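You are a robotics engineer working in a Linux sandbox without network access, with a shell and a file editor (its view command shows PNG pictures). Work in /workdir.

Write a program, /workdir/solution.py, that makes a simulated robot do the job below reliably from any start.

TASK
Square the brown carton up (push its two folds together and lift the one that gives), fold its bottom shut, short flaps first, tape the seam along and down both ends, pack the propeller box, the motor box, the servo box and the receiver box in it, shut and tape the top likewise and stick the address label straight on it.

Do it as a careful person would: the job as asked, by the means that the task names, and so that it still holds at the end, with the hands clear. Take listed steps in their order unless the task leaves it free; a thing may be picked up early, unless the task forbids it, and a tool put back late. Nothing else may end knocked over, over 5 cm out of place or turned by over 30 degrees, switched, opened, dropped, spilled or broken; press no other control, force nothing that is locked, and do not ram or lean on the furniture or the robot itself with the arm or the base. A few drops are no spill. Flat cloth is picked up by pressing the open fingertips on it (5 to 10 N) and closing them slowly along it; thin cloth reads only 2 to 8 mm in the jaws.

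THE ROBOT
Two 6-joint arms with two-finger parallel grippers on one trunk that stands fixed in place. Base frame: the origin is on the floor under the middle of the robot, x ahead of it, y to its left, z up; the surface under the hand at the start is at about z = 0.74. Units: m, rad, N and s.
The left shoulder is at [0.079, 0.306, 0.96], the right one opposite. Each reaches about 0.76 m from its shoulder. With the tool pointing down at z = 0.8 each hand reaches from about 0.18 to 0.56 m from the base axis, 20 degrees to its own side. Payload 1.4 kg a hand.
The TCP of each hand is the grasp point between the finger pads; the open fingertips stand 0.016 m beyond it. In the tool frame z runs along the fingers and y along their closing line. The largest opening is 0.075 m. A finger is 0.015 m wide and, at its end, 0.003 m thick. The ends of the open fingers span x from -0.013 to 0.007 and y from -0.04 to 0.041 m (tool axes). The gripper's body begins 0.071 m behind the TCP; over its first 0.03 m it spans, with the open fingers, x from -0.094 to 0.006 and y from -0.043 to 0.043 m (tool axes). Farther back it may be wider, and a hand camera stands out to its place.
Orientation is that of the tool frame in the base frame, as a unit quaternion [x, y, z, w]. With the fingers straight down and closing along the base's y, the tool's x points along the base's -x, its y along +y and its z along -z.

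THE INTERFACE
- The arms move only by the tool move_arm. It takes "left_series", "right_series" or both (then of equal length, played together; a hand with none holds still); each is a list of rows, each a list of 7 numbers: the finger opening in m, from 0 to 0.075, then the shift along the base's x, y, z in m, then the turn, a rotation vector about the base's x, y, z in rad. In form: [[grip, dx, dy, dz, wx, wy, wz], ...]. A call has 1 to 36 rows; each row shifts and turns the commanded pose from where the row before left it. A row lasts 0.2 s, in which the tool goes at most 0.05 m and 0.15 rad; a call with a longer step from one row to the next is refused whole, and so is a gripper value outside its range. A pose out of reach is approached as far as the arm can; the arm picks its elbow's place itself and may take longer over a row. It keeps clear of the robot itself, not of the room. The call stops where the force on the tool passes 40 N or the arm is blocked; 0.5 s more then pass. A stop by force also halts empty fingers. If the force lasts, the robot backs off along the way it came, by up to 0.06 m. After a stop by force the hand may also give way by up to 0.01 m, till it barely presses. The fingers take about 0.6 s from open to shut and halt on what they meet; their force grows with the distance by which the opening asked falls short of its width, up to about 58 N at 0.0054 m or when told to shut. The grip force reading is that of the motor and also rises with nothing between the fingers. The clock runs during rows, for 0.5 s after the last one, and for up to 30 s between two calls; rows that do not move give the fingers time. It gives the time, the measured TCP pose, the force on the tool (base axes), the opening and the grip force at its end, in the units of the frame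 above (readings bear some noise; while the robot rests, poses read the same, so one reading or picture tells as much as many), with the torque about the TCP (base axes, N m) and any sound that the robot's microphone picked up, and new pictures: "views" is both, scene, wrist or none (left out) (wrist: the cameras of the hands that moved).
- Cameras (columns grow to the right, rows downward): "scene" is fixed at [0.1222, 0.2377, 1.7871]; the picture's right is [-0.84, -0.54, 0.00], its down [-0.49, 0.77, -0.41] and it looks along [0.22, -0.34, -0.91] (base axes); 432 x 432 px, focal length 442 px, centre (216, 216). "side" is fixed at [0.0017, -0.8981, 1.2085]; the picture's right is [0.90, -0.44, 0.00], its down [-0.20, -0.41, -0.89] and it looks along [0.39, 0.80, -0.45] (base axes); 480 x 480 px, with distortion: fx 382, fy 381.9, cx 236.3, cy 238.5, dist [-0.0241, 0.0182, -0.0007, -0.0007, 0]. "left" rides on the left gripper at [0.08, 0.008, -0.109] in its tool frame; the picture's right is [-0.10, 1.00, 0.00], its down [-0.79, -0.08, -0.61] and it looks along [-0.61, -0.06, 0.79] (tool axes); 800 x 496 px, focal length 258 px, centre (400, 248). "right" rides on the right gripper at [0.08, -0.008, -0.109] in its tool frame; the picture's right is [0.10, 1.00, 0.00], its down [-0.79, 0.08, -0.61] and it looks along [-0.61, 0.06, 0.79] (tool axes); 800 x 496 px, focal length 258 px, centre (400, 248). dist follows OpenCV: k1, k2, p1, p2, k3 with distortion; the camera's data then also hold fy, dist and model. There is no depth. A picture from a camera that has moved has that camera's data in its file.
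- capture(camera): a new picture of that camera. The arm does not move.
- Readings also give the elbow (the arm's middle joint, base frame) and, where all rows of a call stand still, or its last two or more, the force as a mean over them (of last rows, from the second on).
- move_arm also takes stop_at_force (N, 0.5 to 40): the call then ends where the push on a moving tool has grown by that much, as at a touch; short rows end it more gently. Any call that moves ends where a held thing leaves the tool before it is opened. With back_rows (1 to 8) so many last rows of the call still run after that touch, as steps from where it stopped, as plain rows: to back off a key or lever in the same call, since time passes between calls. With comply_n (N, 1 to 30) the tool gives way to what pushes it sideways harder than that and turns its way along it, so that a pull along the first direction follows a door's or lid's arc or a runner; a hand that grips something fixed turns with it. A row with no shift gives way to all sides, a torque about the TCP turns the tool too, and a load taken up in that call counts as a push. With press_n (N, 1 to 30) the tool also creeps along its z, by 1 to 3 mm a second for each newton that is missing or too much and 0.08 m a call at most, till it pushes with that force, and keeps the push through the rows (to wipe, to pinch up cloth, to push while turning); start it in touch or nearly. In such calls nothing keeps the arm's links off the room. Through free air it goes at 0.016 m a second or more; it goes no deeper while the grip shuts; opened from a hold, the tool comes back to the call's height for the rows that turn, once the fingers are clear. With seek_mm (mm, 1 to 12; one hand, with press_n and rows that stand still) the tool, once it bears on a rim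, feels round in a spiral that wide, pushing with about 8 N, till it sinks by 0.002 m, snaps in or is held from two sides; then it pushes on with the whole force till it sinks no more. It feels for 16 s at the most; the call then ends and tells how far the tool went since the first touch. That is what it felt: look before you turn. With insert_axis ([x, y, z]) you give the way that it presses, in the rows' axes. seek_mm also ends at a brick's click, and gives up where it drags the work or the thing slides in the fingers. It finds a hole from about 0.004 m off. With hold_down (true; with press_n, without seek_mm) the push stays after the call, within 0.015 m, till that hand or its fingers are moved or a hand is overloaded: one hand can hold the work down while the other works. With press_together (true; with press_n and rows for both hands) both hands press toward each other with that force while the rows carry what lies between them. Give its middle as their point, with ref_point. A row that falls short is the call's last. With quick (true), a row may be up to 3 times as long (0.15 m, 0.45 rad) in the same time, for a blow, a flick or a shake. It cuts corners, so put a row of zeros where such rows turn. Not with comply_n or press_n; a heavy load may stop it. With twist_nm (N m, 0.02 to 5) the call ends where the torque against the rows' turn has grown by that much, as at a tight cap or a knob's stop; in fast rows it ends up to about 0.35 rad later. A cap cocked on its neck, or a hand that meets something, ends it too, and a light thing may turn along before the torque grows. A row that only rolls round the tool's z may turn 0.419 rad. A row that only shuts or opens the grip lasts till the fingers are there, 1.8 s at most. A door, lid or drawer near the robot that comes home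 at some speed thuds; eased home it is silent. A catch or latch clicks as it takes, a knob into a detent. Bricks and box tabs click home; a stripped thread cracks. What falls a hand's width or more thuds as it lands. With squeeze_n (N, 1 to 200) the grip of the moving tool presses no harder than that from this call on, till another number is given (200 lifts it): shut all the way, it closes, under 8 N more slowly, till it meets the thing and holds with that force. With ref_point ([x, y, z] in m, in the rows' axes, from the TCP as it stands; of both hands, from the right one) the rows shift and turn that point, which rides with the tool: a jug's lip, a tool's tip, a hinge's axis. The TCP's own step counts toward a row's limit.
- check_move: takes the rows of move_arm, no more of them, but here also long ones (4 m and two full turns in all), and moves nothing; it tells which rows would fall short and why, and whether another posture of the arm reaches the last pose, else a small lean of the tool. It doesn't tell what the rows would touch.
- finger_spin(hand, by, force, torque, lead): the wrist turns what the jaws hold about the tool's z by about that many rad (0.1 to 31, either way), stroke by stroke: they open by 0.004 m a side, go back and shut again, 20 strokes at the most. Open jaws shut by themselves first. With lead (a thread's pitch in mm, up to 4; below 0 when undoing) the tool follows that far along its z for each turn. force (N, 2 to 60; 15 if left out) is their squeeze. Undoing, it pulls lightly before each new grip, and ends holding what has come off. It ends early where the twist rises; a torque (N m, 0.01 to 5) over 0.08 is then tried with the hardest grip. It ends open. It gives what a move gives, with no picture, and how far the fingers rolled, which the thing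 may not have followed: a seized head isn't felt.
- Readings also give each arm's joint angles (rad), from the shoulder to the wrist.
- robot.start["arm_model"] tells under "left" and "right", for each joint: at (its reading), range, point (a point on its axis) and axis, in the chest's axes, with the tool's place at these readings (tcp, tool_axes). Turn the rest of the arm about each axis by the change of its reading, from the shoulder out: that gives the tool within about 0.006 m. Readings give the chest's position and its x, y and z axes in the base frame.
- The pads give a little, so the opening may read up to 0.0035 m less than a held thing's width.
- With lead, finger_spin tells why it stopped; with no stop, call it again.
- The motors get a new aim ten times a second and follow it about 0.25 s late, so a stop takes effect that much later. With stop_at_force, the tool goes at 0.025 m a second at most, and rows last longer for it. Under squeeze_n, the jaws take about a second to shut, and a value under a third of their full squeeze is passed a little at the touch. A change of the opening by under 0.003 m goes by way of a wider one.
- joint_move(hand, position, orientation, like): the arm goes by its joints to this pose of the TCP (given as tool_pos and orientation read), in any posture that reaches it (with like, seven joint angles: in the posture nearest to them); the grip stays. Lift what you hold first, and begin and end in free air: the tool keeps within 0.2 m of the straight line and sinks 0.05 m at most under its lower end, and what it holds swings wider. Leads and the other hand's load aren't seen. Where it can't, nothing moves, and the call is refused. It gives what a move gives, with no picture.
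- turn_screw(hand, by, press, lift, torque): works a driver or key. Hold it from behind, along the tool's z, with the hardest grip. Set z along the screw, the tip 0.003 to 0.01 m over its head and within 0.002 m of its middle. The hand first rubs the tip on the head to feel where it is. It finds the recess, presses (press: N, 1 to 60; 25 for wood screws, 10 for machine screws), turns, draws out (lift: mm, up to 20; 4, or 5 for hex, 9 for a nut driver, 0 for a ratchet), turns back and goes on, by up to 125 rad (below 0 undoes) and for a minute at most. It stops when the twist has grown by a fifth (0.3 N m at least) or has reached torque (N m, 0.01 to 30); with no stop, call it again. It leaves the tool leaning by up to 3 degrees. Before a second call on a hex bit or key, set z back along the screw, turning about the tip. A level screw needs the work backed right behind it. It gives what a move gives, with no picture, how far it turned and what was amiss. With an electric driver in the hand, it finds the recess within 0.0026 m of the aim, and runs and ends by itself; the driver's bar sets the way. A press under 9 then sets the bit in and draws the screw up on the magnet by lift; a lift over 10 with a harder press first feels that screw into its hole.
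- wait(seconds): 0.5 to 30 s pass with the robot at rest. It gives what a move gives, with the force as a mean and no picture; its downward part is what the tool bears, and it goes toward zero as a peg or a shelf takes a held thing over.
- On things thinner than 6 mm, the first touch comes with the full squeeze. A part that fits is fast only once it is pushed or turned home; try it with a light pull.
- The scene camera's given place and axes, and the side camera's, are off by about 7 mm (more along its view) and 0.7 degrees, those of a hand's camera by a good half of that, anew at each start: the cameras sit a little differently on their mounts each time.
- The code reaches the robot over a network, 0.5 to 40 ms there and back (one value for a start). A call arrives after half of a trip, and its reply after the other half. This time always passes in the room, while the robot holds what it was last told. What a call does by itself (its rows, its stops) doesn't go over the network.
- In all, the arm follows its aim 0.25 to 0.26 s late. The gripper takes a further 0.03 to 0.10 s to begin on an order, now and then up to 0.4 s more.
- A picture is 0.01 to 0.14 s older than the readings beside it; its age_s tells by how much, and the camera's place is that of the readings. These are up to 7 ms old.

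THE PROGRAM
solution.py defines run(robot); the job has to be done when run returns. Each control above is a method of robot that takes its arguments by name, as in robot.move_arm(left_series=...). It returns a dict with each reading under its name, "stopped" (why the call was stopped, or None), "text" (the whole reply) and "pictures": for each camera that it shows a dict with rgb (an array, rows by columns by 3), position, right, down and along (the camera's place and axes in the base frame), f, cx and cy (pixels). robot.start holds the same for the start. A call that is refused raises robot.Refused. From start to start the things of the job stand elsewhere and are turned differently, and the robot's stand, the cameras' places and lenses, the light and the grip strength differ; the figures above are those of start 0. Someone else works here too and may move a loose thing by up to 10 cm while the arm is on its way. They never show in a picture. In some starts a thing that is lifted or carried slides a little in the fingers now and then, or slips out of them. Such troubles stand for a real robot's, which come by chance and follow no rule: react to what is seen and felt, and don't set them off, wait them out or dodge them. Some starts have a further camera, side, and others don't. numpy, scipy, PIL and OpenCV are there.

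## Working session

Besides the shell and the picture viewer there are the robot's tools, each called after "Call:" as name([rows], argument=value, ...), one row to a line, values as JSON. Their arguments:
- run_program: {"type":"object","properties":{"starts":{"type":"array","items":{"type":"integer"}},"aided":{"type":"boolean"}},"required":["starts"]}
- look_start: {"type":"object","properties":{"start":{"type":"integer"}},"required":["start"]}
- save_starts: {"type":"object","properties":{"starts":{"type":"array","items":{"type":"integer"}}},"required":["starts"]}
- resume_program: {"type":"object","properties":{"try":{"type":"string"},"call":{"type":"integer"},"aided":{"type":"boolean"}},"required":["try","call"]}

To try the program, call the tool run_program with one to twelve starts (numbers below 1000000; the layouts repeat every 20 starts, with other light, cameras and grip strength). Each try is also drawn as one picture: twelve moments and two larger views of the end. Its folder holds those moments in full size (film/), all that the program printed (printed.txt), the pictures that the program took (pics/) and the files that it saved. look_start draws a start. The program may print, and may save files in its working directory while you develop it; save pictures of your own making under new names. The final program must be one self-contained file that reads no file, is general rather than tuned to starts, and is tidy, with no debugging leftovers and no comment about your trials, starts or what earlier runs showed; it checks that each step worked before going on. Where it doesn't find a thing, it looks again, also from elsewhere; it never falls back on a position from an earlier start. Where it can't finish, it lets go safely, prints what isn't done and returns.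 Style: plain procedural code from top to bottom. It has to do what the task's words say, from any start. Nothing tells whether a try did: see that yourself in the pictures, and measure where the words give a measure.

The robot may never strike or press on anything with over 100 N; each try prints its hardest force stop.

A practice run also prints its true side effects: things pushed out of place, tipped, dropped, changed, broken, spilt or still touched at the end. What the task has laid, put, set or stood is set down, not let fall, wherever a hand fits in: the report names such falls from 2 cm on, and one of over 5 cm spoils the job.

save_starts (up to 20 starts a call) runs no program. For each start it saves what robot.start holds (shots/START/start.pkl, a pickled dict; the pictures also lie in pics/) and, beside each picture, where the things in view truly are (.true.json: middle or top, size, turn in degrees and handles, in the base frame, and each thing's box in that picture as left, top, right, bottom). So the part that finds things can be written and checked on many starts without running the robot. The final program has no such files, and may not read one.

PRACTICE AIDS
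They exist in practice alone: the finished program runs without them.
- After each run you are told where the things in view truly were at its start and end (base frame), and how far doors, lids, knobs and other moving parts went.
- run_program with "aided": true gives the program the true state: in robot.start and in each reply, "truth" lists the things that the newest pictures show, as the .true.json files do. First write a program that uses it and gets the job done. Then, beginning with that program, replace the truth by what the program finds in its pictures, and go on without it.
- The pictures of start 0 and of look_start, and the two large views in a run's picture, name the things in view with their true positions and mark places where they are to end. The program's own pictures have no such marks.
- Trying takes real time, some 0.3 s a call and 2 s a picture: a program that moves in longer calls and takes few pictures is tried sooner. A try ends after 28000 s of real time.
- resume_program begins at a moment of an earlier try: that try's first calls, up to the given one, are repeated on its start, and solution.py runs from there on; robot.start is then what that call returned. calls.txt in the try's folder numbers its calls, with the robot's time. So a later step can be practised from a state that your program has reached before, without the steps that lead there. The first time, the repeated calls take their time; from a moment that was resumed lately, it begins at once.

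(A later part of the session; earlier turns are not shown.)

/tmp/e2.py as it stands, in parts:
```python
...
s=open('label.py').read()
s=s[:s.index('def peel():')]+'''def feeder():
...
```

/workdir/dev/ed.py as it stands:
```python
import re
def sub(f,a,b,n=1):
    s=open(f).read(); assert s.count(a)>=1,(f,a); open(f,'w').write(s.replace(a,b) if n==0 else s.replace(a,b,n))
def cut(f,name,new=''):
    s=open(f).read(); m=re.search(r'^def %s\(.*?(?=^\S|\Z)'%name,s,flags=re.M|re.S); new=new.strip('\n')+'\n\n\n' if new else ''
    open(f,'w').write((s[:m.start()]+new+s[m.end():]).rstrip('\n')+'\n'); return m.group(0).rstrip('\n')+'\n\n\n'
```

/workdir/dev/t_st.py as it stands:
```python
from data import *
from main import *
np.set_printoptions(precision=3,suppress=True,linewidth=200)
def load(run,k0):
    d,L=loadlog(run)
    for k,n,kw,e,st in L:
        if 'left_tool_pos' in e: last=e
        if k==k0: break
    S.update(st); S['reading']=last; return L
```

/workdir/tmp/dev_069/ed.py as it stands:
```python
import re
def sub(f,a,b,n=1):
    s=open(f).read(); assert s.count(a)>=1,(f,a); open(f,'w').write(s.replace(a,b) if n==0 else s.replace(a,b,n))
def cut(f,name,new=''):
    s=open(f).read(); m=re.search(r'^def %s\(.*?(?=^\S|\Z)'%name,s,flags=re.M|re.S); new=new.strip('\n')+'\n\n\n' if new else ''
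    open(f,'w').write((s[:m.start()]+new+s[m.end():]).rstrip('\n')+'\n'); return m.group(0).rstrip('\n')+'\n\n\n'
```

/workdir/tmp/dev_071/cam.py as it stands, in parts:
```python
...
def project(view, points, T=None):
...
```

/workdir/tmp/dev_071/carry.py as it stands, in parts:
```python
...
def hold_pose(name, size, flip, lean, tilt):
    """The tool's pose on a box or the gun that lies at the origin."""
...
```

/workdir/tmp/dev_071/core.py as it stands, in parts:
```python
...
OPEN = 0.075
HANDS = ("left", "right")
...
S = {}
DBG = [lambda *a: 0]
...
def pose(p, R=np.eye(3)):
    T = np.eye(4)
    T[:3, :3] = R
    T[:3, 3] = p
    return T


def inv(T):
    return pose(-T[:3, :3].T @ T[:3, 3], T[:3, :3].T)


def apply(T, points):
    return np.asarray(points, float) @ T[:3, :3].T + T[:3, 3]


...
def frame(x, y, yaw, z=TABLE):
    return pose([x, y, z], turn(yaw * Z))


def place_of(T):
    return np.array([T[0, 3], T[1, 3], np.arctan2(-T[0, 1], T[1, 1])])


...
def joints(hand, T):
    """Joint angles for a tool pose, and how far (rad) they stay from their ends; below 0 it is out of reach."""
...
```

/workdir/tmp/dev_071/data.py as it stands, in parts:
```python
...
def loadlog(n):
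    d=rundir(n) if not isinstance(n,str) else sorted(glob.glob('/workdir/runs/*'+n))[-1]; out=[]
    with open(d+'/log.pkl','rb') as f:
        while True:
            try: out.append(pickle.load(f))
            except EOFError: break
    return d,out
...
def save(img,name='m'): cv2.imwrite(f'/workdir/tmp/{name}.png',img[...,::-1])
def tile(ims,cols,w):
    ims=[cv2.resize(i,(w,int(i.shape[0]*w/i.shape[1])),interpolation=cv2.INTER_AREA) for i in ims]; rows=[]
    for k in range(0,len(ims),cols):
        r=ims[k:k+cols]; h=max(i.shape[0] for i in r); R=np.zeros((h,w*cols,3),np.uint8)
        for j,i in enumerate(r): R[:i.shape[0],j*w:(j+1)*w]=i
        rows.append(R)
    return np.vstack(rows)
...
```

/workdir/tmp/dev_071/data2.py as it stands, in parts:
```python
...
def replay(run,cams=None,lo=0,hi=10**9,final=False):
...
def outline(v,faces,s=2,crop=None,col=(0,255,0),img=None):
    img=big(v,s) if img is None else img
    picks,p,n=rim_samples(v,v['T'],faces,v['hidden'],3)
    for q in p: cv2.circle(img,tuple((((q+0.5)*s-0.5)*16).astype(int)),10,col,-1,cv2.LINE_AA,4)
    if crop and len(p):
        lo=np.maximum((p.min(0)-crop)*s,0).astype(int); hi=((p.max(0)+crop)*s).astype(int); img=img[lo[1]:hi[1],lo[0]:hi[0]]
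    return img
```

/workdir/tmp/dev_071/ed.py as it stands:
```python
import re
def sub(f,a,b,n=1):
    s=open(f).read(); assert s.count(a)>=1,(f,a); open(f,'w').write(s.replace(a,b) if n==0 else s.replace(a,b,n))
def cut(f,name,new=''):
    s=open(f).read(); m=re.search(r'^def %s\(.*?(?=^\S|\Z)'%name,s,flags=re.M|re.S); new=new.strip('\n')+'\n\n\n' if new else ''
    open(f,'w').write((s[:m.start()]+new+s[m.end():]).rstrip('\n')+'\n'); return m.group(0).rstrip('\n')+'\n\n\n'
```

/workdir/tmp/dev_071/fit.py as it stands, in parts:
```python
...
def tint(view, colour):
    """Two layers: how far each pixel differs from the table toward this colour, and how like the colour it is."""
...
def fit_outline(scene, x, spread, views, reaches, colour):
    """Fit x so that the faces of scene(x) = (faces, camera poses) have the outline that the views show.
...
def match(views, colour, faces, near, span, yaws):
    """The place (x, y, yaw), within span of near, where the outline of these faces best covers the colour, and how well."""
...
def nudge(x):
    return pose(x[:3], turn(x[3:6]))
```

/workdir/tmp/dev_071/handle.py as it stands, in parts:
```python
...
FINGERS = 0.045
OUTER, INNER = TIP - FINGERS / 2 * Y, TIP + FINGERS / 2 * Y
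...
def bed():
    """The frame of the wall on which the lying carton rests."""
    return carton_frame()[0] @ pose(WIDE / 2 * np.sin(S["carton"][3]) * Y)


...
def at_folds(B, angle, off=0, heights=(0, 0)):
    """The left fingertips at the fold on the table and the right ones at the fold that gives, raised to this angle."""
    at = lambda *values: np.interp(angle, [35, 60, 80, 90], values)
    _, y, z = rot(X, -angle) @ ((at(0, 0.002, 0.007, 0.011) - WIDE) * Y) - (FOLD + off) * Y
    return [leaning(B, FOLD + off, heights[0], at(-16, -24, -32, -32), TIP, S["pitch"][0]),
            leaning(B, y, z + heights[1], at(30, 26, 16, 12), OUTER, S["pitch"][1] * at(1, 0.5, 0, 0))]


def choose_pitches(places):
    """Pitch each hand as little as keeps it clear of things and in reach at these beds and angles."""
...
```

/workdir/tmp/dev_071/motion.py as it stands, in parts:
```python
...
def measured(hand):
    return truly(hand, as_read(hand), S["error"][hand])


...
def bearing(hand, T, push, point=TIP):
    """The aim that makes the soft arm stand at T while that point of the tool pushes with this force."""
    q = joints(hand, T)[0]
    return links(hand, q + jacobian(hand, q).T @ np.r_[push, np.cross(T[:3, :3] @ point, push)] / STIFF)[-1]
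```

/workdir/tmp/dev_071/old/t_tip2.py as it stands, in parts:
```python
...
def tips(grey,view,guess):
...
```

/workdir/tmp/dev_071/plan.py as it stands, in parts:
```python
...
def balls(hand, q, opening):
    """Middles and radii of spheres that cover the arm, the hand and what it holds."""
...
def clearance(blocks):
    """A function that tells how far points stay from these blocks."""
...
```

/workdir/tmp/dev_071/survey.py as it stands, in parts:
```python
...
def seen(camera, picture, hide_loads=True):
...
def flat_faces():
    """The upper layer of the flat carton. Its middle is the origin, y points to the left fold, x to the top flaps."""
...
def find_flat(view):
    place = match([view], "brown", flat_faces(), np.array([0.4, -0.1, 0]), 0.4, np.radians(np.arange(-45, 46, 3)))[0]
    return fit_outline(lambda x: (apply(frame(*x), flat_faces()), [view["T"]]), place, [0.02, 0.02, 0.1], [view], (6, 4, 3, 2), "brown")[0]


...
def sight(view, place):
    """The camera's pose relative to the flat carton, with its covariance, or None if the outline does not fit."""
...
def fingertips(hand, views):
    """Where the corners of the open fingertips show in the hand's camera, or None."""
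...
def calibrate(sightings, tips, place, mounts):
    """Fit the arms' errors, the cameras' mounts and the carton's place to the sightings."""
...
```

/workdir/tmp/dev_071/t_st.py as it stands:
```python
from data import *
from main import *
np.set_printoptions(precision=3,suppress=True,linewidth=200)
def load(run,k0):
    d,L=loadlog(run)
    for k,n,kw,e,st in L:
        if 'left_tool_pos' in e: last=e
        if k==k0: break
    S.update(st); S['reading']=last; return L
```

```bash
cd /workdir/dev; cat > t_sv.py <<'E'
from data2 import *
import sys
np.set_printoptions(precision=3,suppress=True)
run=sys.argv[1]; cam=sys.argv[2]; hi=int(sys.argv[3]) if len(sys.argv)>3 else 39
V=list(replay(run,[cam],1,hi)); place=find_flat(list(replay(run,['scene'],1,6))[0]); ims=[]
for v in V:
    faces = flat_faces()
    m,sc=match([v], "brown", faces, place, 0.13, place[2] + np.radians(np.arange(-15, 16, 3)))
    T = inv(frame(*m)) @ v["T"]
    x, C, tally = fit_outline(lambda x: (faces, [T @ nudge(x)]), np.zeros(6), [0.03] * 3 + [0.1] * 3, [v], (24, 18, 12, 8, 5, 3, 3, 2), "brown")
    print(v['k'],m-place,round(sc,2),x,tally,v['grey'])
    im=outline(dict(v,T=T@nudge(x)),faces,1)
    t=np.dstack([tint(v,'brown')[...,1]*255]*3).astype(np.uint8); t[v['hidden']>0]=(0,0,120)
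    ims.append(np.vstack([im,t]))
save(tile(ims,4,480))
E
python3 t_sv.py 071_start76 left
```

```text
6 [ 0.025 -0.005  0.   ] 0.47 [-0.014  0.003  0.017  0.007  0.041 -0.007] [[94 93]] [147.619 142.352 131.128]
8 [0.08 0.   0.  ] 0.52 [-0.008  0.002 -0.003  0.015  0.014  0.018] [[84 46]] [124.194 119.645 110.076]
10 [ 0.015  0.005 -0.052] 0.47 [-0.027  0.009 -0.012  0.024  0.045  0.038] [[125  75]] [137.404 131.351 120.19 ]
12 [-0.035  0.005 -0.105] 0.36 [ 0.011  0.022  0.018 -0.061 -0.032  0.058] [[76 54]] [117.723 112.637 103.89 ]
14 [0.025 0.01  0.   ] 0.55 [-0.002  0.021  0.001  0.027 -0.003  0.005] [[108  61]] [135.125 129.296 117.229]
16 [0.105 0.015 0.052] 0.47 [-0.002 -0.009 -0.007 -0.026  0.008 -0.007] [[118  67]] [132.584 126.858 115.841]
18 [ 0.125  0.005 -0.157] 0.37 [ 0.03  -0.003 -0.04   0.057 -0.113  0.091] [[101  69]] [120.849 115.935 106.788]
20 [ 0.02   0.    -0.052] 0.61 [-0.015 -0.001  0.003  0.01   0.031  0.031] [[138  76]] [123.067 116.571 104.844]
```

View /workdir/tmp/m.png

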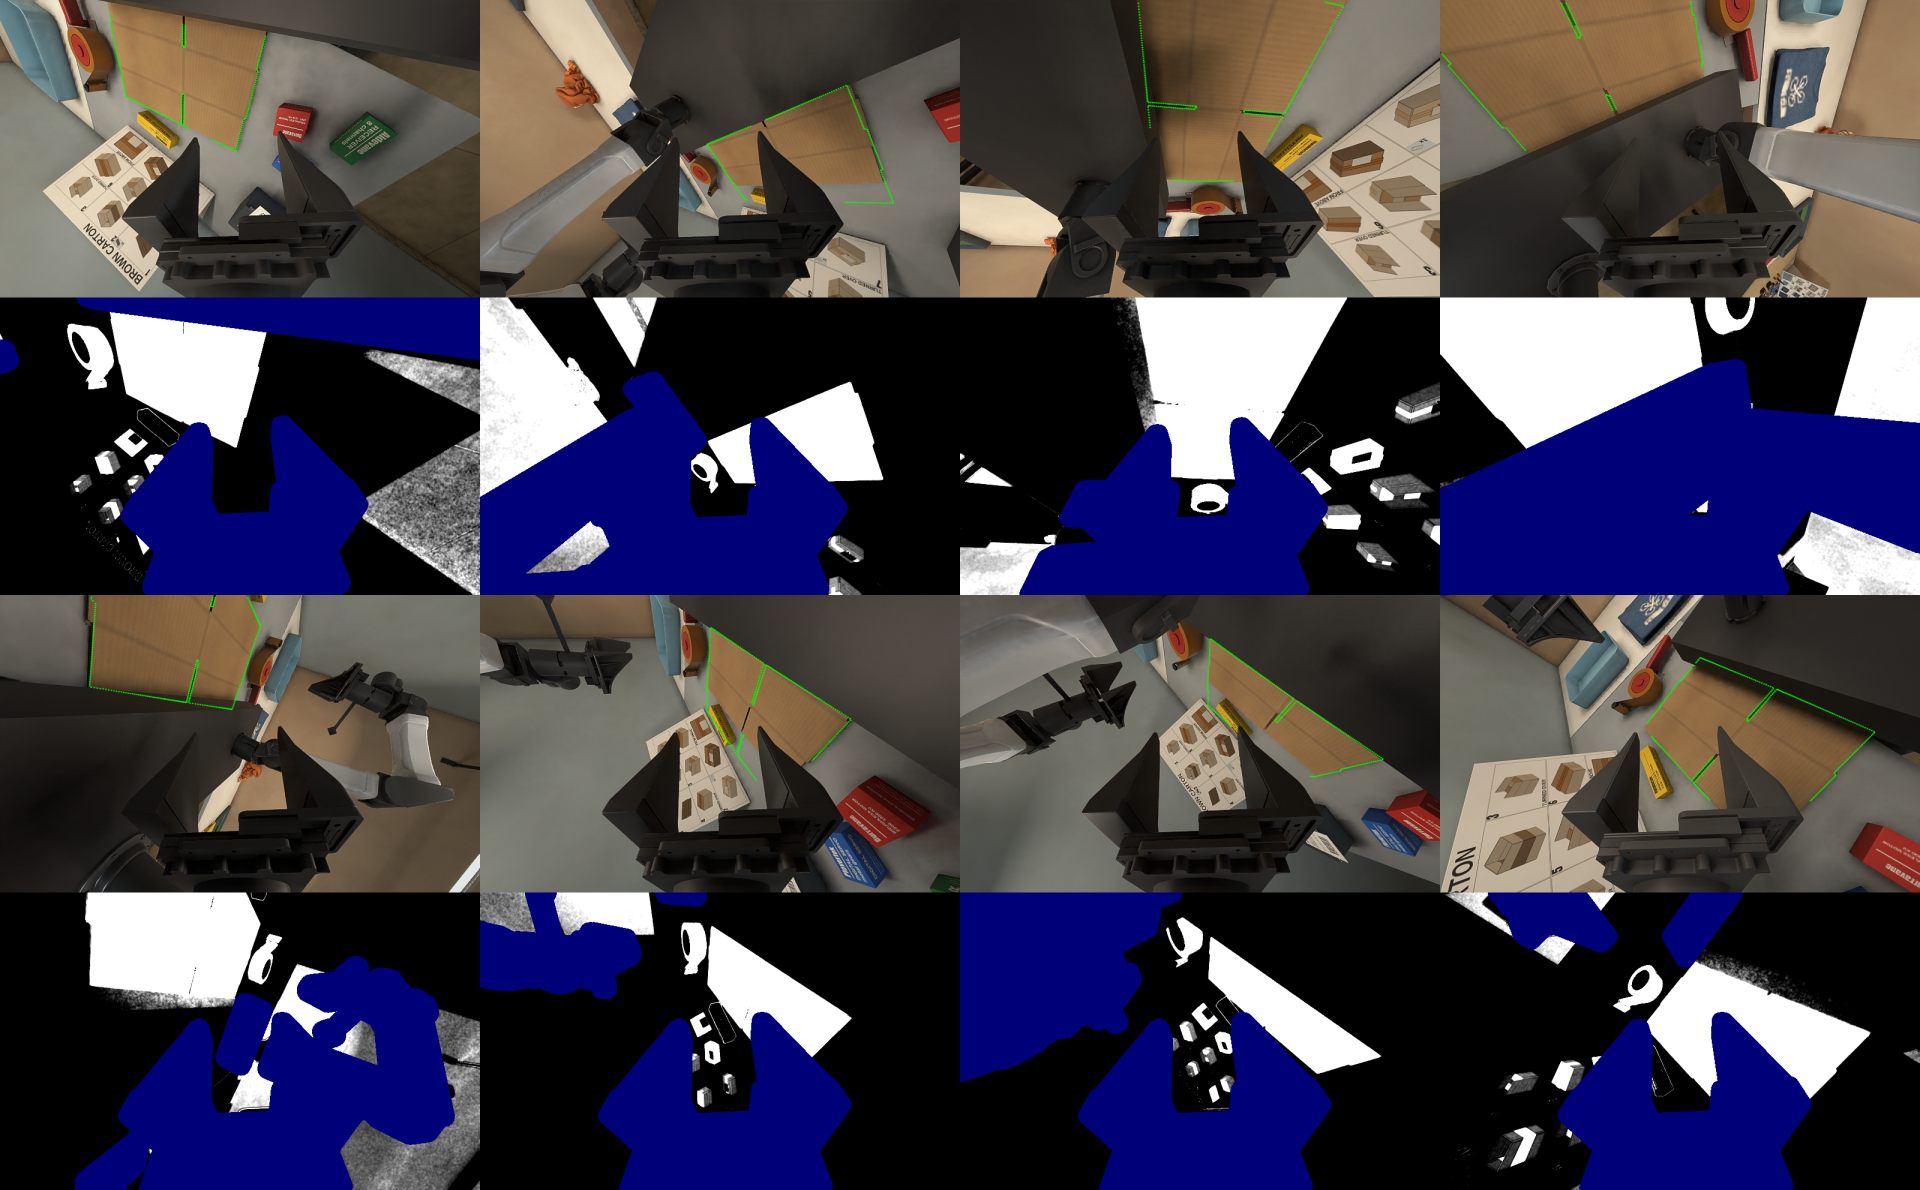

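```bash
cd /workdir/dev; python3 - <<'E'
from ed import *
cut('body.py','paint','''
def paint(view, parts, grow=0):
    """The picture's mask of these convex pieces."""
    mask = np.zeros(view["rgb"].shape[:2], np.uint8)
    for part in parts:
        depth = (part - view["T"][:3, 3]) @ view["T"][:3, 2] - 0.015
        a, b = np.nonzero((depth[:, None] > 0) & (depth < 0))
        part = np.vstack([part[depth > 0], part[a] + (part[b] - part[a]) * (depth[a] / (depth[a] - depth[b]))[:, None]])
        if len(part) > 2:
            cv2.fillConvexPoly(mask, cv2.convexHull(project(view, part).round().astype(np.int32)), 1)
    return cv2.dilate(mask, cv2.getStructuringElement(cv2.MORPH_ELLIPSE, (2 * grow + 1,) * 2)) if grow else mask
''')
E
grep -n "paint(" *.py | grep -v "^t_" | grep "T=" ; python3 t_sv.py 071_start76 left
```

```text
6 [ 0.025 -0.005  0.   ] 0.47 [-0.014  0.003  0.017  0.007  0.041 -0.007] [[94 93]] [147.619 142.352 131.128]
8 [0.015 0.    0.   ] 0.38 [-0.015  0.002  0.005 -0.     0.029 -0.013] [[50 50]] [124.194 119.645 110.076]
10 [0.015 0.005 0.   ] 0.38 [ 0.002 -0.003  0.005 -0.01   0.017 -0.021] [[82 73]] [137.404 131.351 120.19 ]
12 [-0.035  0.005 -0.105] 0.36 [ 0.011  0.022  0.018 -0.061 -0.032  0.058] [[76 54]] [117.723 112.637 103.89 ]
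14 [ 0.035  0.01  -0.052] 0.38 [ 0.013 -0.032 -0.018 -0.066 -0.029  0.005] [[68 65]] [135.125 129.296 117.229]
16 [0.015 0.015 0.   ] 0.37 [ 0.001  0.004 -0.007  0.001  0.005 -0.013] [[54 51]] [132.584 126.858 115.841]
18 [0.025 0.02  0.   ] 0.38 [ 0.009  0.01  -0.004  0.006 -0.01  -0.015] [[63 61]] [120.849 115.935 106.788]
20 [ 0.02   0.    -0.052] 0.47 [-0.015 -0.001  0.004  0.01   0.031  0.031] [[83 74]] [123.067 116.571 104.844]
```

View /workdir/tmp/m.png

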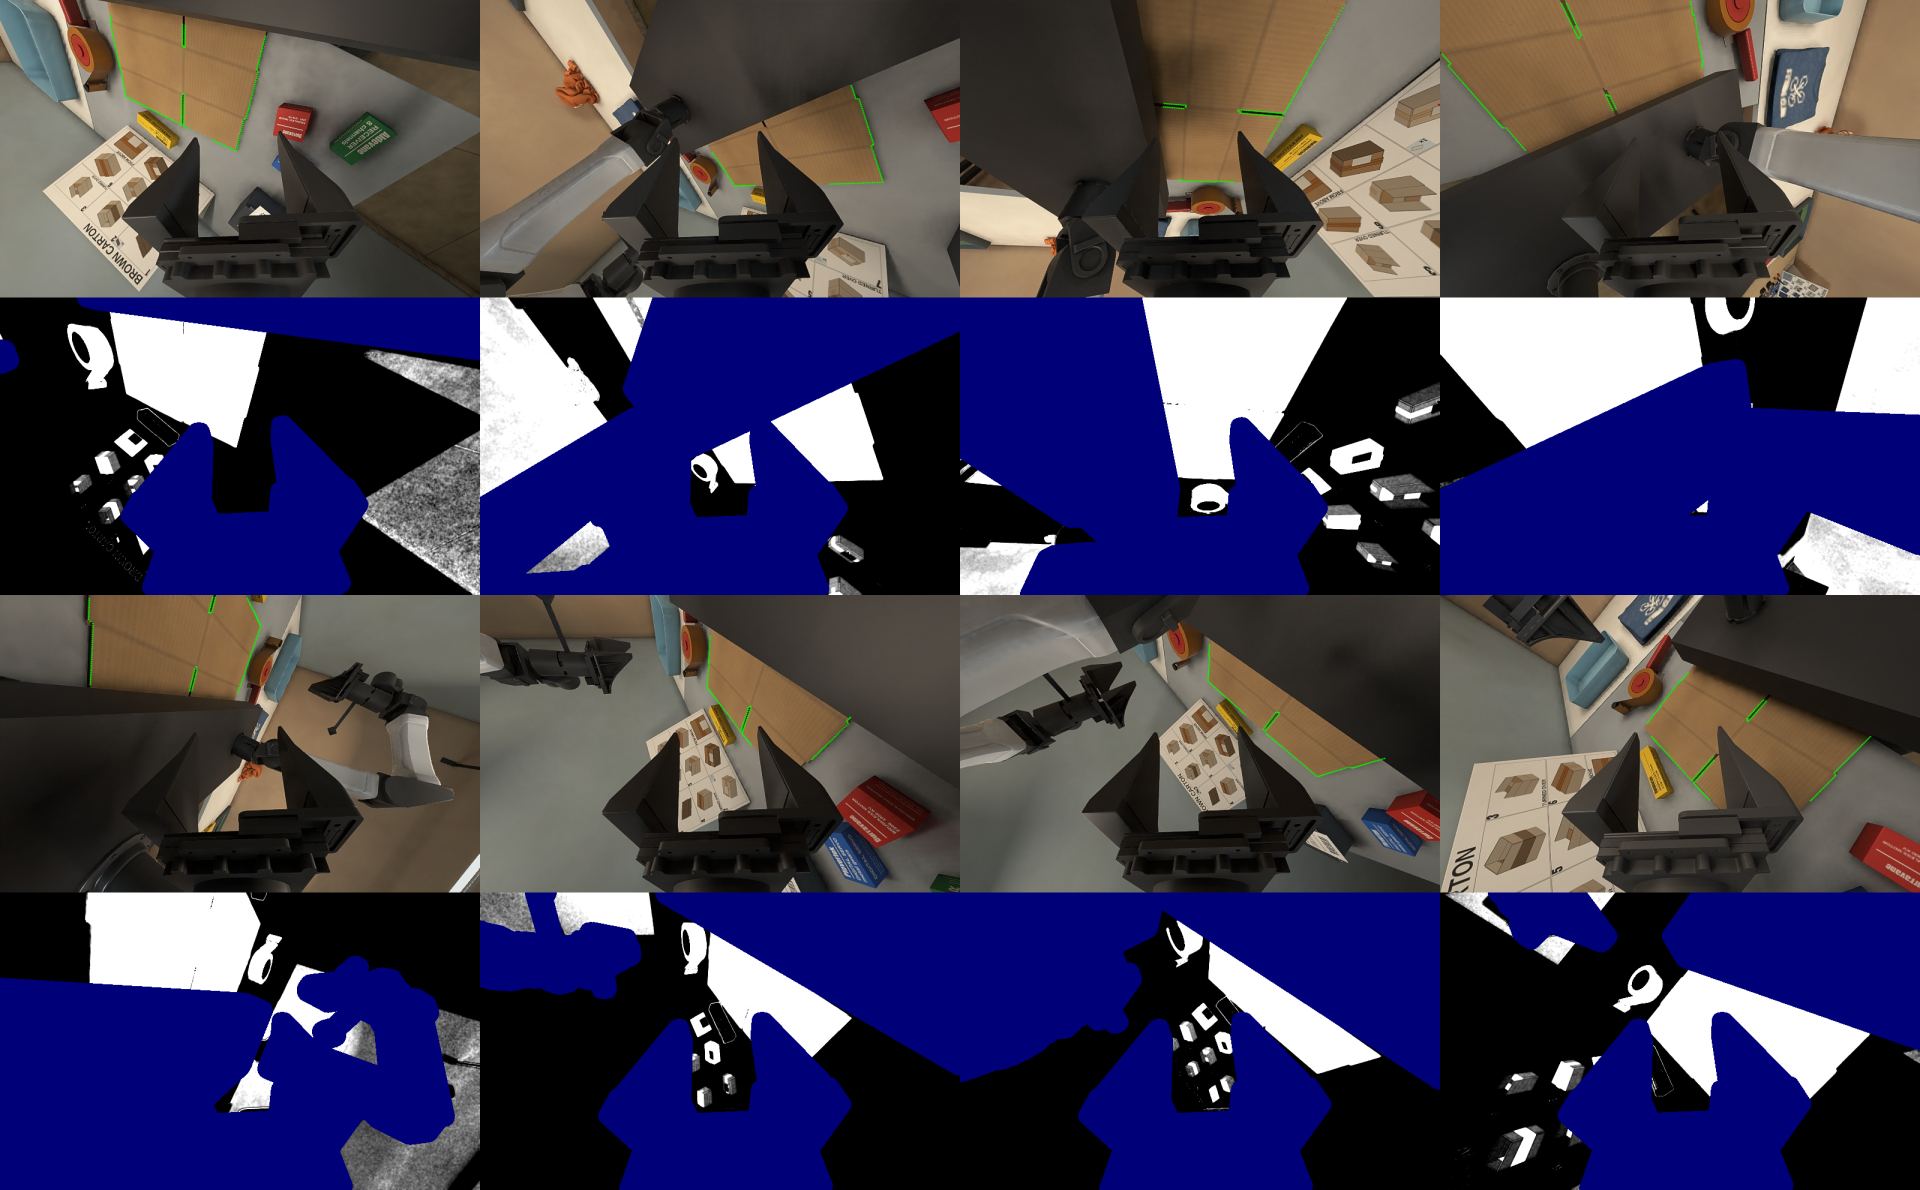

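```bash
cd /workdir/dev; cat > t_sv2.py <<'E'
from data import *
from survey import *
import sys
np.set_printoptions(precision=1,suppress=True,linewidth=200)
for run in sys.argv[1:]:
    d,L=loadlog(run); S.update(L[0][4]); S['grey']={}; mounts=dict(S['mount']); sightings=[]; tips={}; place=None; own={h:[] for h in HANDS}
    for k,name,kw,e,st in L[:39]:
        if 'left_tool_pos' in e: S['reading']=e
        if name!='capture': continue
        (c,p),=e['pictures'].items(); v=seen(c,dict(p,rgb=cv2.imread(f'{d}/p{k:03d}_{c}.png')[...,::-1].copy()))
        if c=='scene':
            if place is None: guess=place=find_flat(v); sightings=[sight(v,place)]
            continue
        own[c].append(v); f=sight(v,place)
        if f: sightings.append(f); place=calibrate(sightings,tips,guess,mounts)[0]
        if len(own[c])==8: tips[c]=fingertips(c,own[c])
    place,mis=calibrate(sightings,tips,guess,mounts); print(run,''.join(s[0][0] for s in sightings),mis,flush=True)
E
export OMP_NUM_THREADS=1; python3 t_sv2.py 071_start76 071_start65 071_start69 & python3 t_sv2.py 071_start74 071_start64 071_start66; wait; ./G 071_start64 | grep -E "move|spot gun|carton|pitch" | cut -c1-150 | head -24; ./G 071_start75 | grep -E "move|spot gun|carton|pitch|rouble" | cut -c1-170 | head -34
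```

```text
071_start74 sllllllllrrrrrrrr [ 0.3  0.8 10.7  8.5  0.7  2.2  1.1  1.4  1.   1.3  1.7  1.5  0.9  0.8  0.4  1.   1.2]
071_start76 sllllllllrrrrrrrr [0.2 0.8 1.2 1.3 2.8 1.3 0.4 1.4 0.7 0.8 0.7 0.6 0.5 0.7 0.5 1.  0.9]
071_start64 sllllllllrrrrrrrr [0.2 1.1 1.6 1.8 0.5 1.1 0.7 3.4 1.9 0.8 1.3 1.4 0.7 1.9 2.5 1.  0.4]
071_start65 sllllllllrrrrrrrr [0.1 0.8 1.  0.5 1.3 0.8 0.9 0.9 1.8 0.9 1.7 1.  1.1 0.4 0.9 0.5 0.6]
071_start66 sllllllllrrrrrrrr [0.3 1.5 1.8 3.  1.3 2.5 2.8 1.  2.8 0.9 1.2 2.6 1.1 1.6 0.9 3.3 1.8]
071_start69 sllllllllrrrrrrrr [0.2 0.9 1.8 1.6 1.2 0.8 1.2 0.9 1.9 0.8 1.1 1.  1.  0.9 0.8 6.8 4.1]
44  > spot gun [ 0.305 -0.49  -0.397] 1.07 0.95 [0.001 0.001 0.005] | err [-0. -2.] 0 z 0.029 age 0
53== MARK 1 square the carton up: call 53 t=123 wall 262 cpu 45
53  > move gun right (180, -10, 0) [ 0.28 -0.6  -0.  ] (180, -10, 0)
58  > spot gun [ 0.302 -0.487 -0.394] 0.49 0.83 [0.002 0.002 0.005] | err [-3.  1.] 0 z 0.029 age 0
77  > spot gun [ 0.287 -0.592 -0.035] 0.40 0.89 [0.002 0.002 0.006] | err [-3.  2.] -0 z 0.029 age 0
78  > move propeller box right (180, 0, 0) [ 0.48  -0.5    1.047] (0, 0, 0)
105  > move servo box right (180, 0, 0) [ 0.2  -0.54 -0.  ] (180, 0, 0)
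129  > pitch [-6, -6]
154  > carton 0.357 -0.223 yaw -7.9 sh 87 up [-2 -2  0  0] lo [-1 -1  0  0] L share 0.92 | TRUE mid 0.359 -0.223 0.007 yaw -98 tilt 0 LW=2
154  > pitch [0, 0]
196  > carton 0.359 -0.208 yaw -7.8 sh -4 up [-4 -1  0  1] lo [-1 -2  1  0] L share 0.76 | TRUE mid 0.361 -0.207 0.089 yaw -98 tilt 0 LW=93
220  > carton 0.368 -0.156 yaw 5.4 sh -0 up [ 1  0  0 -1] lo [-1  0  0  0]  share 0.81 | TRUE mid 0.368 -0.155 0.136 yaw -84 tilt 90 BT=2 LW=88
246  > carton 0.373 -0.160 yaw 32.1 sh 1 up [-1  0 -4 -1] lo [0 2 0 0]  share 0.81 | TRUE mid 0.373 -0.159 0.136 yaw -57 tilt 90 LB=-6 LW=90
266  > carton 0.369 -0.159 yaw 32.2 sh -1 up [-3  1 88 88] lo [0 1 0 0]  share 0.83 | TRUE mid 0.370 -0.160 0.136 yaw -57 tilt 90 FB=-2 FT=2 LB=93 LW=
287  > carton 0.368 -0.163 yaw 34.5 sh -2 up [53 54 92 86] lo [2 2 0 1]  share 0.82 | TRUE mid 0.368 -0.161 0.136 yaw -55 tilt 90 BB=53 FB=53 LB=93 LW
288  > TROUBLE there is no place to put the gun @ plan_move<move<fetch<tape_seam<tape<attempt
307  > carton 0.367 -0.162 yaw 34.7 sh -1 up [53 54 91 85] lo [1 2 0 1]  share 0.86 | TRUE mid 0.368 -0.161 0.136 yaw -55 tilt 90 BB=53 FB=53 LB=93 LW
307  > TROUBLE there is no place to put the gun @ plan_move<move<fetch<tape_seam<tape<attempt
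326  > carton 0.367 -0.162 yaw 34.6 sh -1 up [54 54 92 86] lo [1 2 0 2]  share 0.85 | TRUE mid 0.368 -0.161 0.136 yaw -55 tilt 90 BB=53 FB=53 LB=93 LW
326  > TROUBLE there is no place to put the gun @ plan_move<move<fetch<tape_seam<tape<attempt
345  > carton 0.366 -0.162 yaw 34.6 sh -1 up [55 53 91 85] lo [1 1 0 2]  share 0.85 | TRUE mid 0.368 -0.161 0.136 yaw -55 tilt 90 BB=53 FB=53 LB=93 LW
345  > TROUBLE there is no place to put the gun @ plan_move<move<fetch<tape_seam<tape<attempt
364  > carton 0.366 -0.162 yaw 34.6 sh -1 up [55 54 91 86] lo [1 1 1 2]  share 0.85 | TRUE mid 0.368 -0.161 0.136 yaw -55 tilt 90 BB=53 FB=53 LB=93 LW
364  > TROUBLE there is no place to put the gun @ plan_move<move<fetch<tape_seam<tape<attempt
43  > spot gun [ 0.322 -0.346 -0.128] 1.08 0.93 [0.001 0.001 0.006] | err [ 3. -1.] -0 z 0.029 age 0
52== MARK 1 square the carton up: call 52 t=107 wall 216 cpu 38
52  > move gun right (180, -15, 0) [ 0.46  -0.4    0.698] (180, -15, 0)
57  > spot gun [ 0.317 -0.345 -0.118] 0.49 0.88 [0.002 0.002 0.006] | err [-2. -0.] 0 z 0.029 age 0
74  > spot gun [ 0.466 -0.396  0.69 ] 0.39 0.90 [0.002 0.002 0.006] | err [-1.  1.] 1 z 0.029 age 0
75  > move propeller box right (180, 10, 8) [ 0.28  -0.38   2.618] (0, 10, 0)
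93  > pitch [0, 12]
135  > carton 0.356 -0.138 yaw -2.4 sh -4 up [ 0 -6  3  1] lo [0 0 0 0] L share 0.77 | TRUE LW=93
161  > carton 0.385 -0.127 yaw 3.0 sh 0 up [ 2  0 -1  4] lo [ 0  4 -1  2]  share 0.81 | TRUE mid 0.383 -0.125 0.136 yaw -87 tilt 90 LW=90
188  > carton 0.390 -0.128 yaw 32.4 sh 0 up [-1 -1 -5  1] lo [0 2 0 0]  share 0.69 | TRUE mid 0.390 -0.130 0.136 yaw -57 tilt 90 LB=-6 LW=89
206  > carton 0.388 -0.129 yaw 31.8 sh -1 up [-3  3 90 91] lo [-2  0  1 -1]  share 0.76 | TRUE mid 0.388 -0.132 0.136 yaw -58 tilt 90 FB=-2 LB=94 LW=88 RB=87
226  > carton 0.385 -0.129 yaw 33.2 sh -1 up [52 53 92 88] lo [-1  2  0  0]  share 0.86 | TRUE mid 0.386 -0.130 0.136 yaw -56 tilt 90 BB=53 FB=52 LB=94 LW=88 RB=89
230  > spot gun [ 0.469 -0.394  0.681] 0.65 0.88 [0.002 0.002 0.005] | err [2. 3.] -0 z 0.029 age 0
281Trouble: stopped in row 28 (right hand): the held thing left the tool; the commanded pose is now the measured one
283  > show trouble mid 0.393 -0.145 0.136 yaw -56 tilt 90 BB=90 FB=90 LB=93 RB=90
300  > carton 0.394 -0.144 yaw 33.6 sh -1 up [90 90 90 90] lo [1 2 0 0]  share 0.71 | TRUE mid 0.393 -0.145 0.136 yaw -56 tilt 90 BB=90 FB=90 LB=93 LW=88 RB=90
307  > carton 0.394 -0.143 yaw 33.6 sh -1 up [90 90 90 90] lo [1 2 0 0]  share 0.79 | TRUE mid 0.393 -0.145 0.136 yaw -56 tilt 90 BB=90 FB=90 LB=93 LW=88 RB=90
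311== MARK 6 turn the carton over: call 311 t=574 wall 834 cpu 72
315  > spot gun [ 0.603 -0.359  2.03 ] 1.01 0.85 [0.001 0.001 0.005] | err [-1.  3.] -1 z 0.029 age 0
315Trouble: there is no place to put the gun
315  > TROUBLE there is no place to put the gun @ plan_move<move<make_room<turn_over<attempt
317  > show trouble yaw -56 tilt 90 FB=90 RB=90
334  > carton 0.393 -0.143 yaw 33.6 sh -1 up [90 90 90 90] lo [2 2 0 0]  share 0.77 | TRUE mid 0.393 -0.145 0.136 yaw -56 tilt 90 BB=90 FB=90 LB=93 LW=88 RB=90
334Trouble: there is no place to put the gun
334  > TROUBLE there is no place to put the gun @ plan_move<move<make_room<turn_over<attempt
336  > show trouble yaw -56 tilt 90 BB=90 FB=90 RB=90
353  > carton 0.393 -0.143 yaw 33.6 sh -1 up [90 90 90 90] lo [2 1 0 0]  share 0.78 | TRUE mid 0.393 -0.145 0.136 yaw -56 tilt 90 BB=90 FB=90 LB=93 LW=88 RB=90
353Trouble: there is no place to put the gun
353  > TROUBLE there is no place to put the gun @ plan_move<move<make_room<turn_over<attempt
355  > show trouble yaw -56 tilt 90 BB=90 FB=90 RB=90
```

```bash
cd /workdir/dev; ./G 071_start75 276 283 | cut -c1-130; ./G 071_start62 686 694 | cut -c1-130; python3 - <<'E'
from t_st import *
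for run,k in(('071_start75',281),('071_start62',691)):
    load(run,k); T=measured('right'); print(run,T[:3,3],T[:3,2],T[:3,0])
d,L=loadlog('069_start12')
for k,n,kw,e,st in L:
    if e.get('stopped') and 'held' in e['stopped']:
        load('069_start12',k); T=measured('right'); print(k,T[:3,3],T[:3,2],T[:3,0])
E
ls ../runs/071_start75 | grep -E "p(28[0-4]|31[2-6])"; python3 mont.py 071_start75 2 700 282 313
```

```text
#276 t=504 roll<tape_off R e=-3,3,-4 a=2 F=-0,-3,-3 g=21.8 
  > roll (0.1235, np.float64(0.13279675482251518), 90, 36, 0, 0.004) [0.001 0.14  0.135] [ 0.     0.    -0.003]
#277 t=506 let_up<tape_off L e=4,-0,-2 a=1 F=1,0,-0 g=0.0 
#278 t=509 travel<park L e=4,-0,-1 a=1 F=2,2,0 g=0.0 
#279 t=512 roll<tape_off R e=-4,1,-4 a=1 F=-0,3,-4 g=21.8 
  > roll (0.1235, np.float64(0.13279675482251518), 90, 66, 1) [0.004 0.127 0.14 ] [-0.002  0.    -0.003]
#280 t=515 roll<tape_off R e=-2,1,-7 a=1 F=-1,1,-6 g=21.7  !['snap']
  > roll (0.1235, 0.2495, 90, 70, 0, 0.06) [0.003 0.196 0.253] [-0.004  0.    -0.003]
#281 t=522 travel<hover R e=91,77,166 a=49 F=-1,0,-0 g=0.1  STOP row 28 (right hand): the held thing left the tool !['thud']
Trouble: stopped in row 28 (right hand): the held thing left the tool; the commanded pose is now the measured one
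  > TROUBLE stopped in row 28 (right hand): the held thing left the tool; the commanded pose is now the measured one @ play<travel
  > show trouble mid 0.393 -0.145 0.136 yaw -56 tilt 90 BB=90 FB=90 LB=93 RB=90
#686 t=1173 settle<take R e=1,1,3 a=1 F=-1,2,1 g=74.6 
#687 t=1173 settle<take R e=1,1,3 a=1 F=0,-2,-0 g=74.6 
#688 t=1174 take<fetch R e=1,3,4 a=1 F=0,-1,2 g=74.6 
#689 t=1175 settle<take R e=2,3,4 a=1 F=-2,1,2 g=74.6 
#690 t=1176 take<fetch R e=2,2,3 a=0 F=-2,3,2 g=21.8 
  > shut gun 0.0218
#691 t=1178 take<fetch R e=1,-2,1 a=1 F=1,-1,-1 g=0.0 
Trouble: the gun has slipped out
  > TROUBLE the gun has slipped out @ require<take<fetch<tape_seam<tape<attempt
  > show trouble mid 0.386 -0.122 0.052 yaw -62 tilt 90 BT=49 RT=89
#694 t=1179 withdraw<back_off L e=-0,-0,-0 a=0 F=-1,-0,-0 g=0.0  STOP row 1 (right hand): the held thing left the tool
While backing off: stopped in row 1 (right hand): the held thing left the tool; the commanded pose is now the measured one
071_start75 [ 0.541 -0.36   1.019] [ 0.683 -0.282 -0.674] [ 0.169  0.958 -0.229]
071_start62 [ 0.22  -0.533  0.813] [ 0.166 -0.008 -0.986] [ 0.986 -0.005  0.166]
116 [ 0.421 -0.328  0.866] [ 0.106  0.587 -0.803] [-0.977  0.213  0.027]
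271 [ 0.585 -0.413  1.046] [ 0.812  0.568 -0.134] [-0.359  0.304 -0.883]
p282_scene.png
p283_side.png
p313_right.png
p315_scene.png
p316_scene.png
(1400, 700)
```

View /workdir/tmp/m.png

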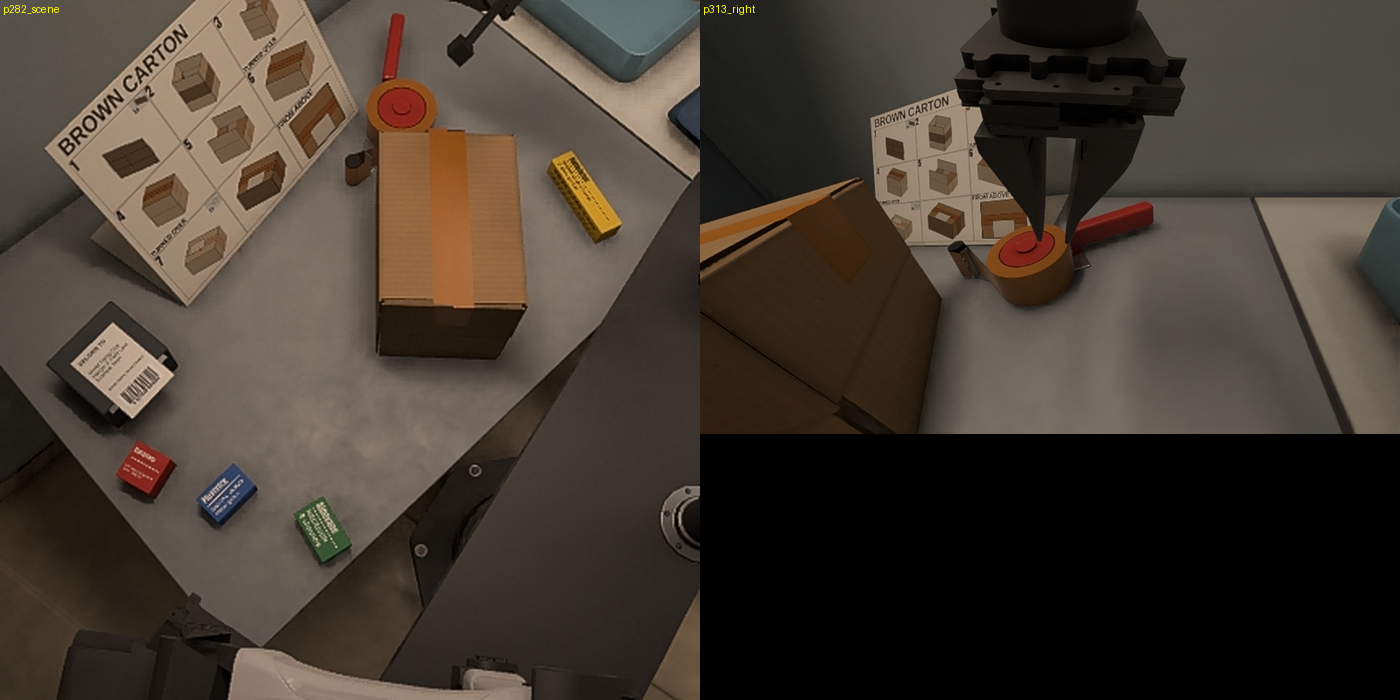

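```bash
cd /workdir/dev; cat > /tmp/t1.py <<'E'
from t_st import *
load('071_start63',130)
B=bed(); DBG[0]=lambda *a: print(*[np.round(v,3) if not isinstance(v,str) else v for v in a]) if a[1]==1 else 0
print({k:place_of(v[0]) for k,v in S['things'].items()}, S['places'])
shift=np.clip(-apply(inv(bed()), frame(*S["places"]["lying"])[:3, 3])[1], 0, 0.17)
pl=[(B,0),(B,60),(B@pose(-shift*Y),90)]
choose_pitches(pl)
for p in (0,12,30):
    S['pitch']=p,p
    for b,a in pl:
        T=at_folds(b,a,0.012)[1]; q,r=joints('right',T); P,R=balls('right',q,FINGERS)
        print(p,a,round(r,2),{n:round((clearance(bl)(P)-R).min(),3) for n,bl in S['world'].items() if n in('gun','stand','propeller box','leaflet')},(bearing('right',T,-20*Z,OUTER)-T)[2,3])
load('071_start64',287)
T,size=S['things']['gun']; print({k:place_of(v[0]) for k,v in S['things'].items()})
for flip in(0,180):
  for lean in (-10,0,10):
    low=T@hold_pose('gun',None,flip,lean,0); q,r=joints('right',low); P,R=balls('right',q,OPEN)
    print(flip,lean,q,round(r,2),{n:round((clearance(bl)(P)-R).min(),3) for n,bl in S['world'].items() if n in('servo box','stand','propeller box','carton')})
E
PYTHONPATH=. python3 /tmp/t1.py; cat t_lay.py
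```

```text
import json,glob,pickle,numpy as np
from survey import *
LAY={}
for n in range(20):
    th={}
    for f in glob.glob(f'/workdir/shots/{n}/pics/*.true.json'):
        for t in json.load(open(f))['things']: th[t['name']]=t
    c=th['brown carton']; yaw=np.radians(c['yaw']+90); o=apply(frame(*c['centre'][:2],yaw),[0,-0.085,0]); K=frame(*o[:2],yaw)
    LAY[n]=(K,th)
if __name__=='__main__':
  for n,(K,th) in LAY.items():
    yaw=np.degrees(np.arctan2(K[1,0],K[0,0]))
    s=f'{n:2d} K {K[0,3]:.3f} {K[1,3]:.3f} {yaw:4.0f} |'
    for k in('motor box','servo box','receiver box','propeller box','address label','red tape gun'):
        if k in th:
            p=apply(inv(K),th[k]['centre']); s+=f" {k[:3]} {p[0]*1e3:4.0f} {p[1]*1e3:4.0f} {(th[k]['yaw']-yaw+180)%360-180:4.0f}|"
        else: s+=' '+k[:3]+' '*15+'|'
    print(s)Traceback (most recent call last):
  File "/tmp/t1.py", line 1, in <module>
    from t_st import *
  File "/workdir/dev/t_st.py", line 1, in <module>
    from data import *
  File "/workdir/dev/data.py", line 2, in <module>
    from cam import *
  File "/workdir/dev/cam.py", line 1, in <module>
    from core import *
  File "/workdir/dev/core.py", line 2, in <module>
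    import cv2
ModuleNotFoundError: No module named 'cv2'
```

```bash
cd /workdir/dev; wc -l core.py cam.py body.py motion.py plan.py fit.py survey.py see.py carry.py handle.py flaps.py tape.py pack.py label.py main.py; cat /tmp/t1.py; cat D
```

```text
   116 core.py
    32 cam.py
    59 body.py
   151 motion.py
   153 plan.py
   186 fit.py
   179 survey.py
   235 see.py
   206 carry.py
   226 handle.py
   119 flaps.py
   155 tape.py
    45 pack.py
   121 label.py
   218 main.py
  2201 total
from t_st import *
load('071_start63',130)
B=bed(); DBG[0]=lambda *a: print(*[np.round(v,3) if not isinstance(v,str) else v for v in a]) if a[1]==1 else 0
print({k:place_of(v[0]) for k,v in S['things'].items()}, S['places'])
shift=np.clip(-apply(inv(bed()), frame(*S["places"]["lying"])[:3, 3])[1], 0, 0.17)
pl=[(B,0),(B,60),(B@pose(-shift*Y),90)]
choose_pitches(pl)
for p in (0,12,30):
    S['pitch']=p,p
    for b,a in pl:
        T=at_folds(b,a,0.012)[1]; q,r=joints('right',T); P,R=balls('right',q,FINGERS)
        print(p,a,round(r,2),{n:round((clearance(bl)(P)-R).min(),3) for n,bl in S['world'].items() if n in('gun','stand','propeller box','leaflet')},(bearing('right',T,-20*Z,OUTER)-T)[2,3])
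load('071_start64',287)
T,size=S['things']['gun']; print({k:place_of(v[0]) for k,v in S['things'].items()})
for flip in(0,180):
  for lean in (-10,0,10):
    low=T@hold_pose('gun',None,flip,lean,0); q,r=joints('right',low); P,R=balls('right',q,OPEN)
    print(flip,lean,q,round(r,2),{n:round((clearance(bl)(P)-R).min(),3) for n,bl in S['world'].items() if n in('servo box','stand','propeller box','carton')})
#!/bin/bash
# D "layouts" "layouts": two dry runs side by side
cd /workdir/dev; export OMP_NUM_THREADS=1 OPENBLAS_NUM_THREADS=1
python3 dry.py $1 > ../tmp/d1.txt 2>&1 & python3 dry.py $2 > ../tmp/d2.txt 2>&1; wait
cat ../tmp/d1.txt ../tmp/d2.txt | grep "^==" | cut -c1-420; cat ../tmp/d1.txt ../tmp/d2.txt | grep -v "^==" | sort | cut -c1-150
```

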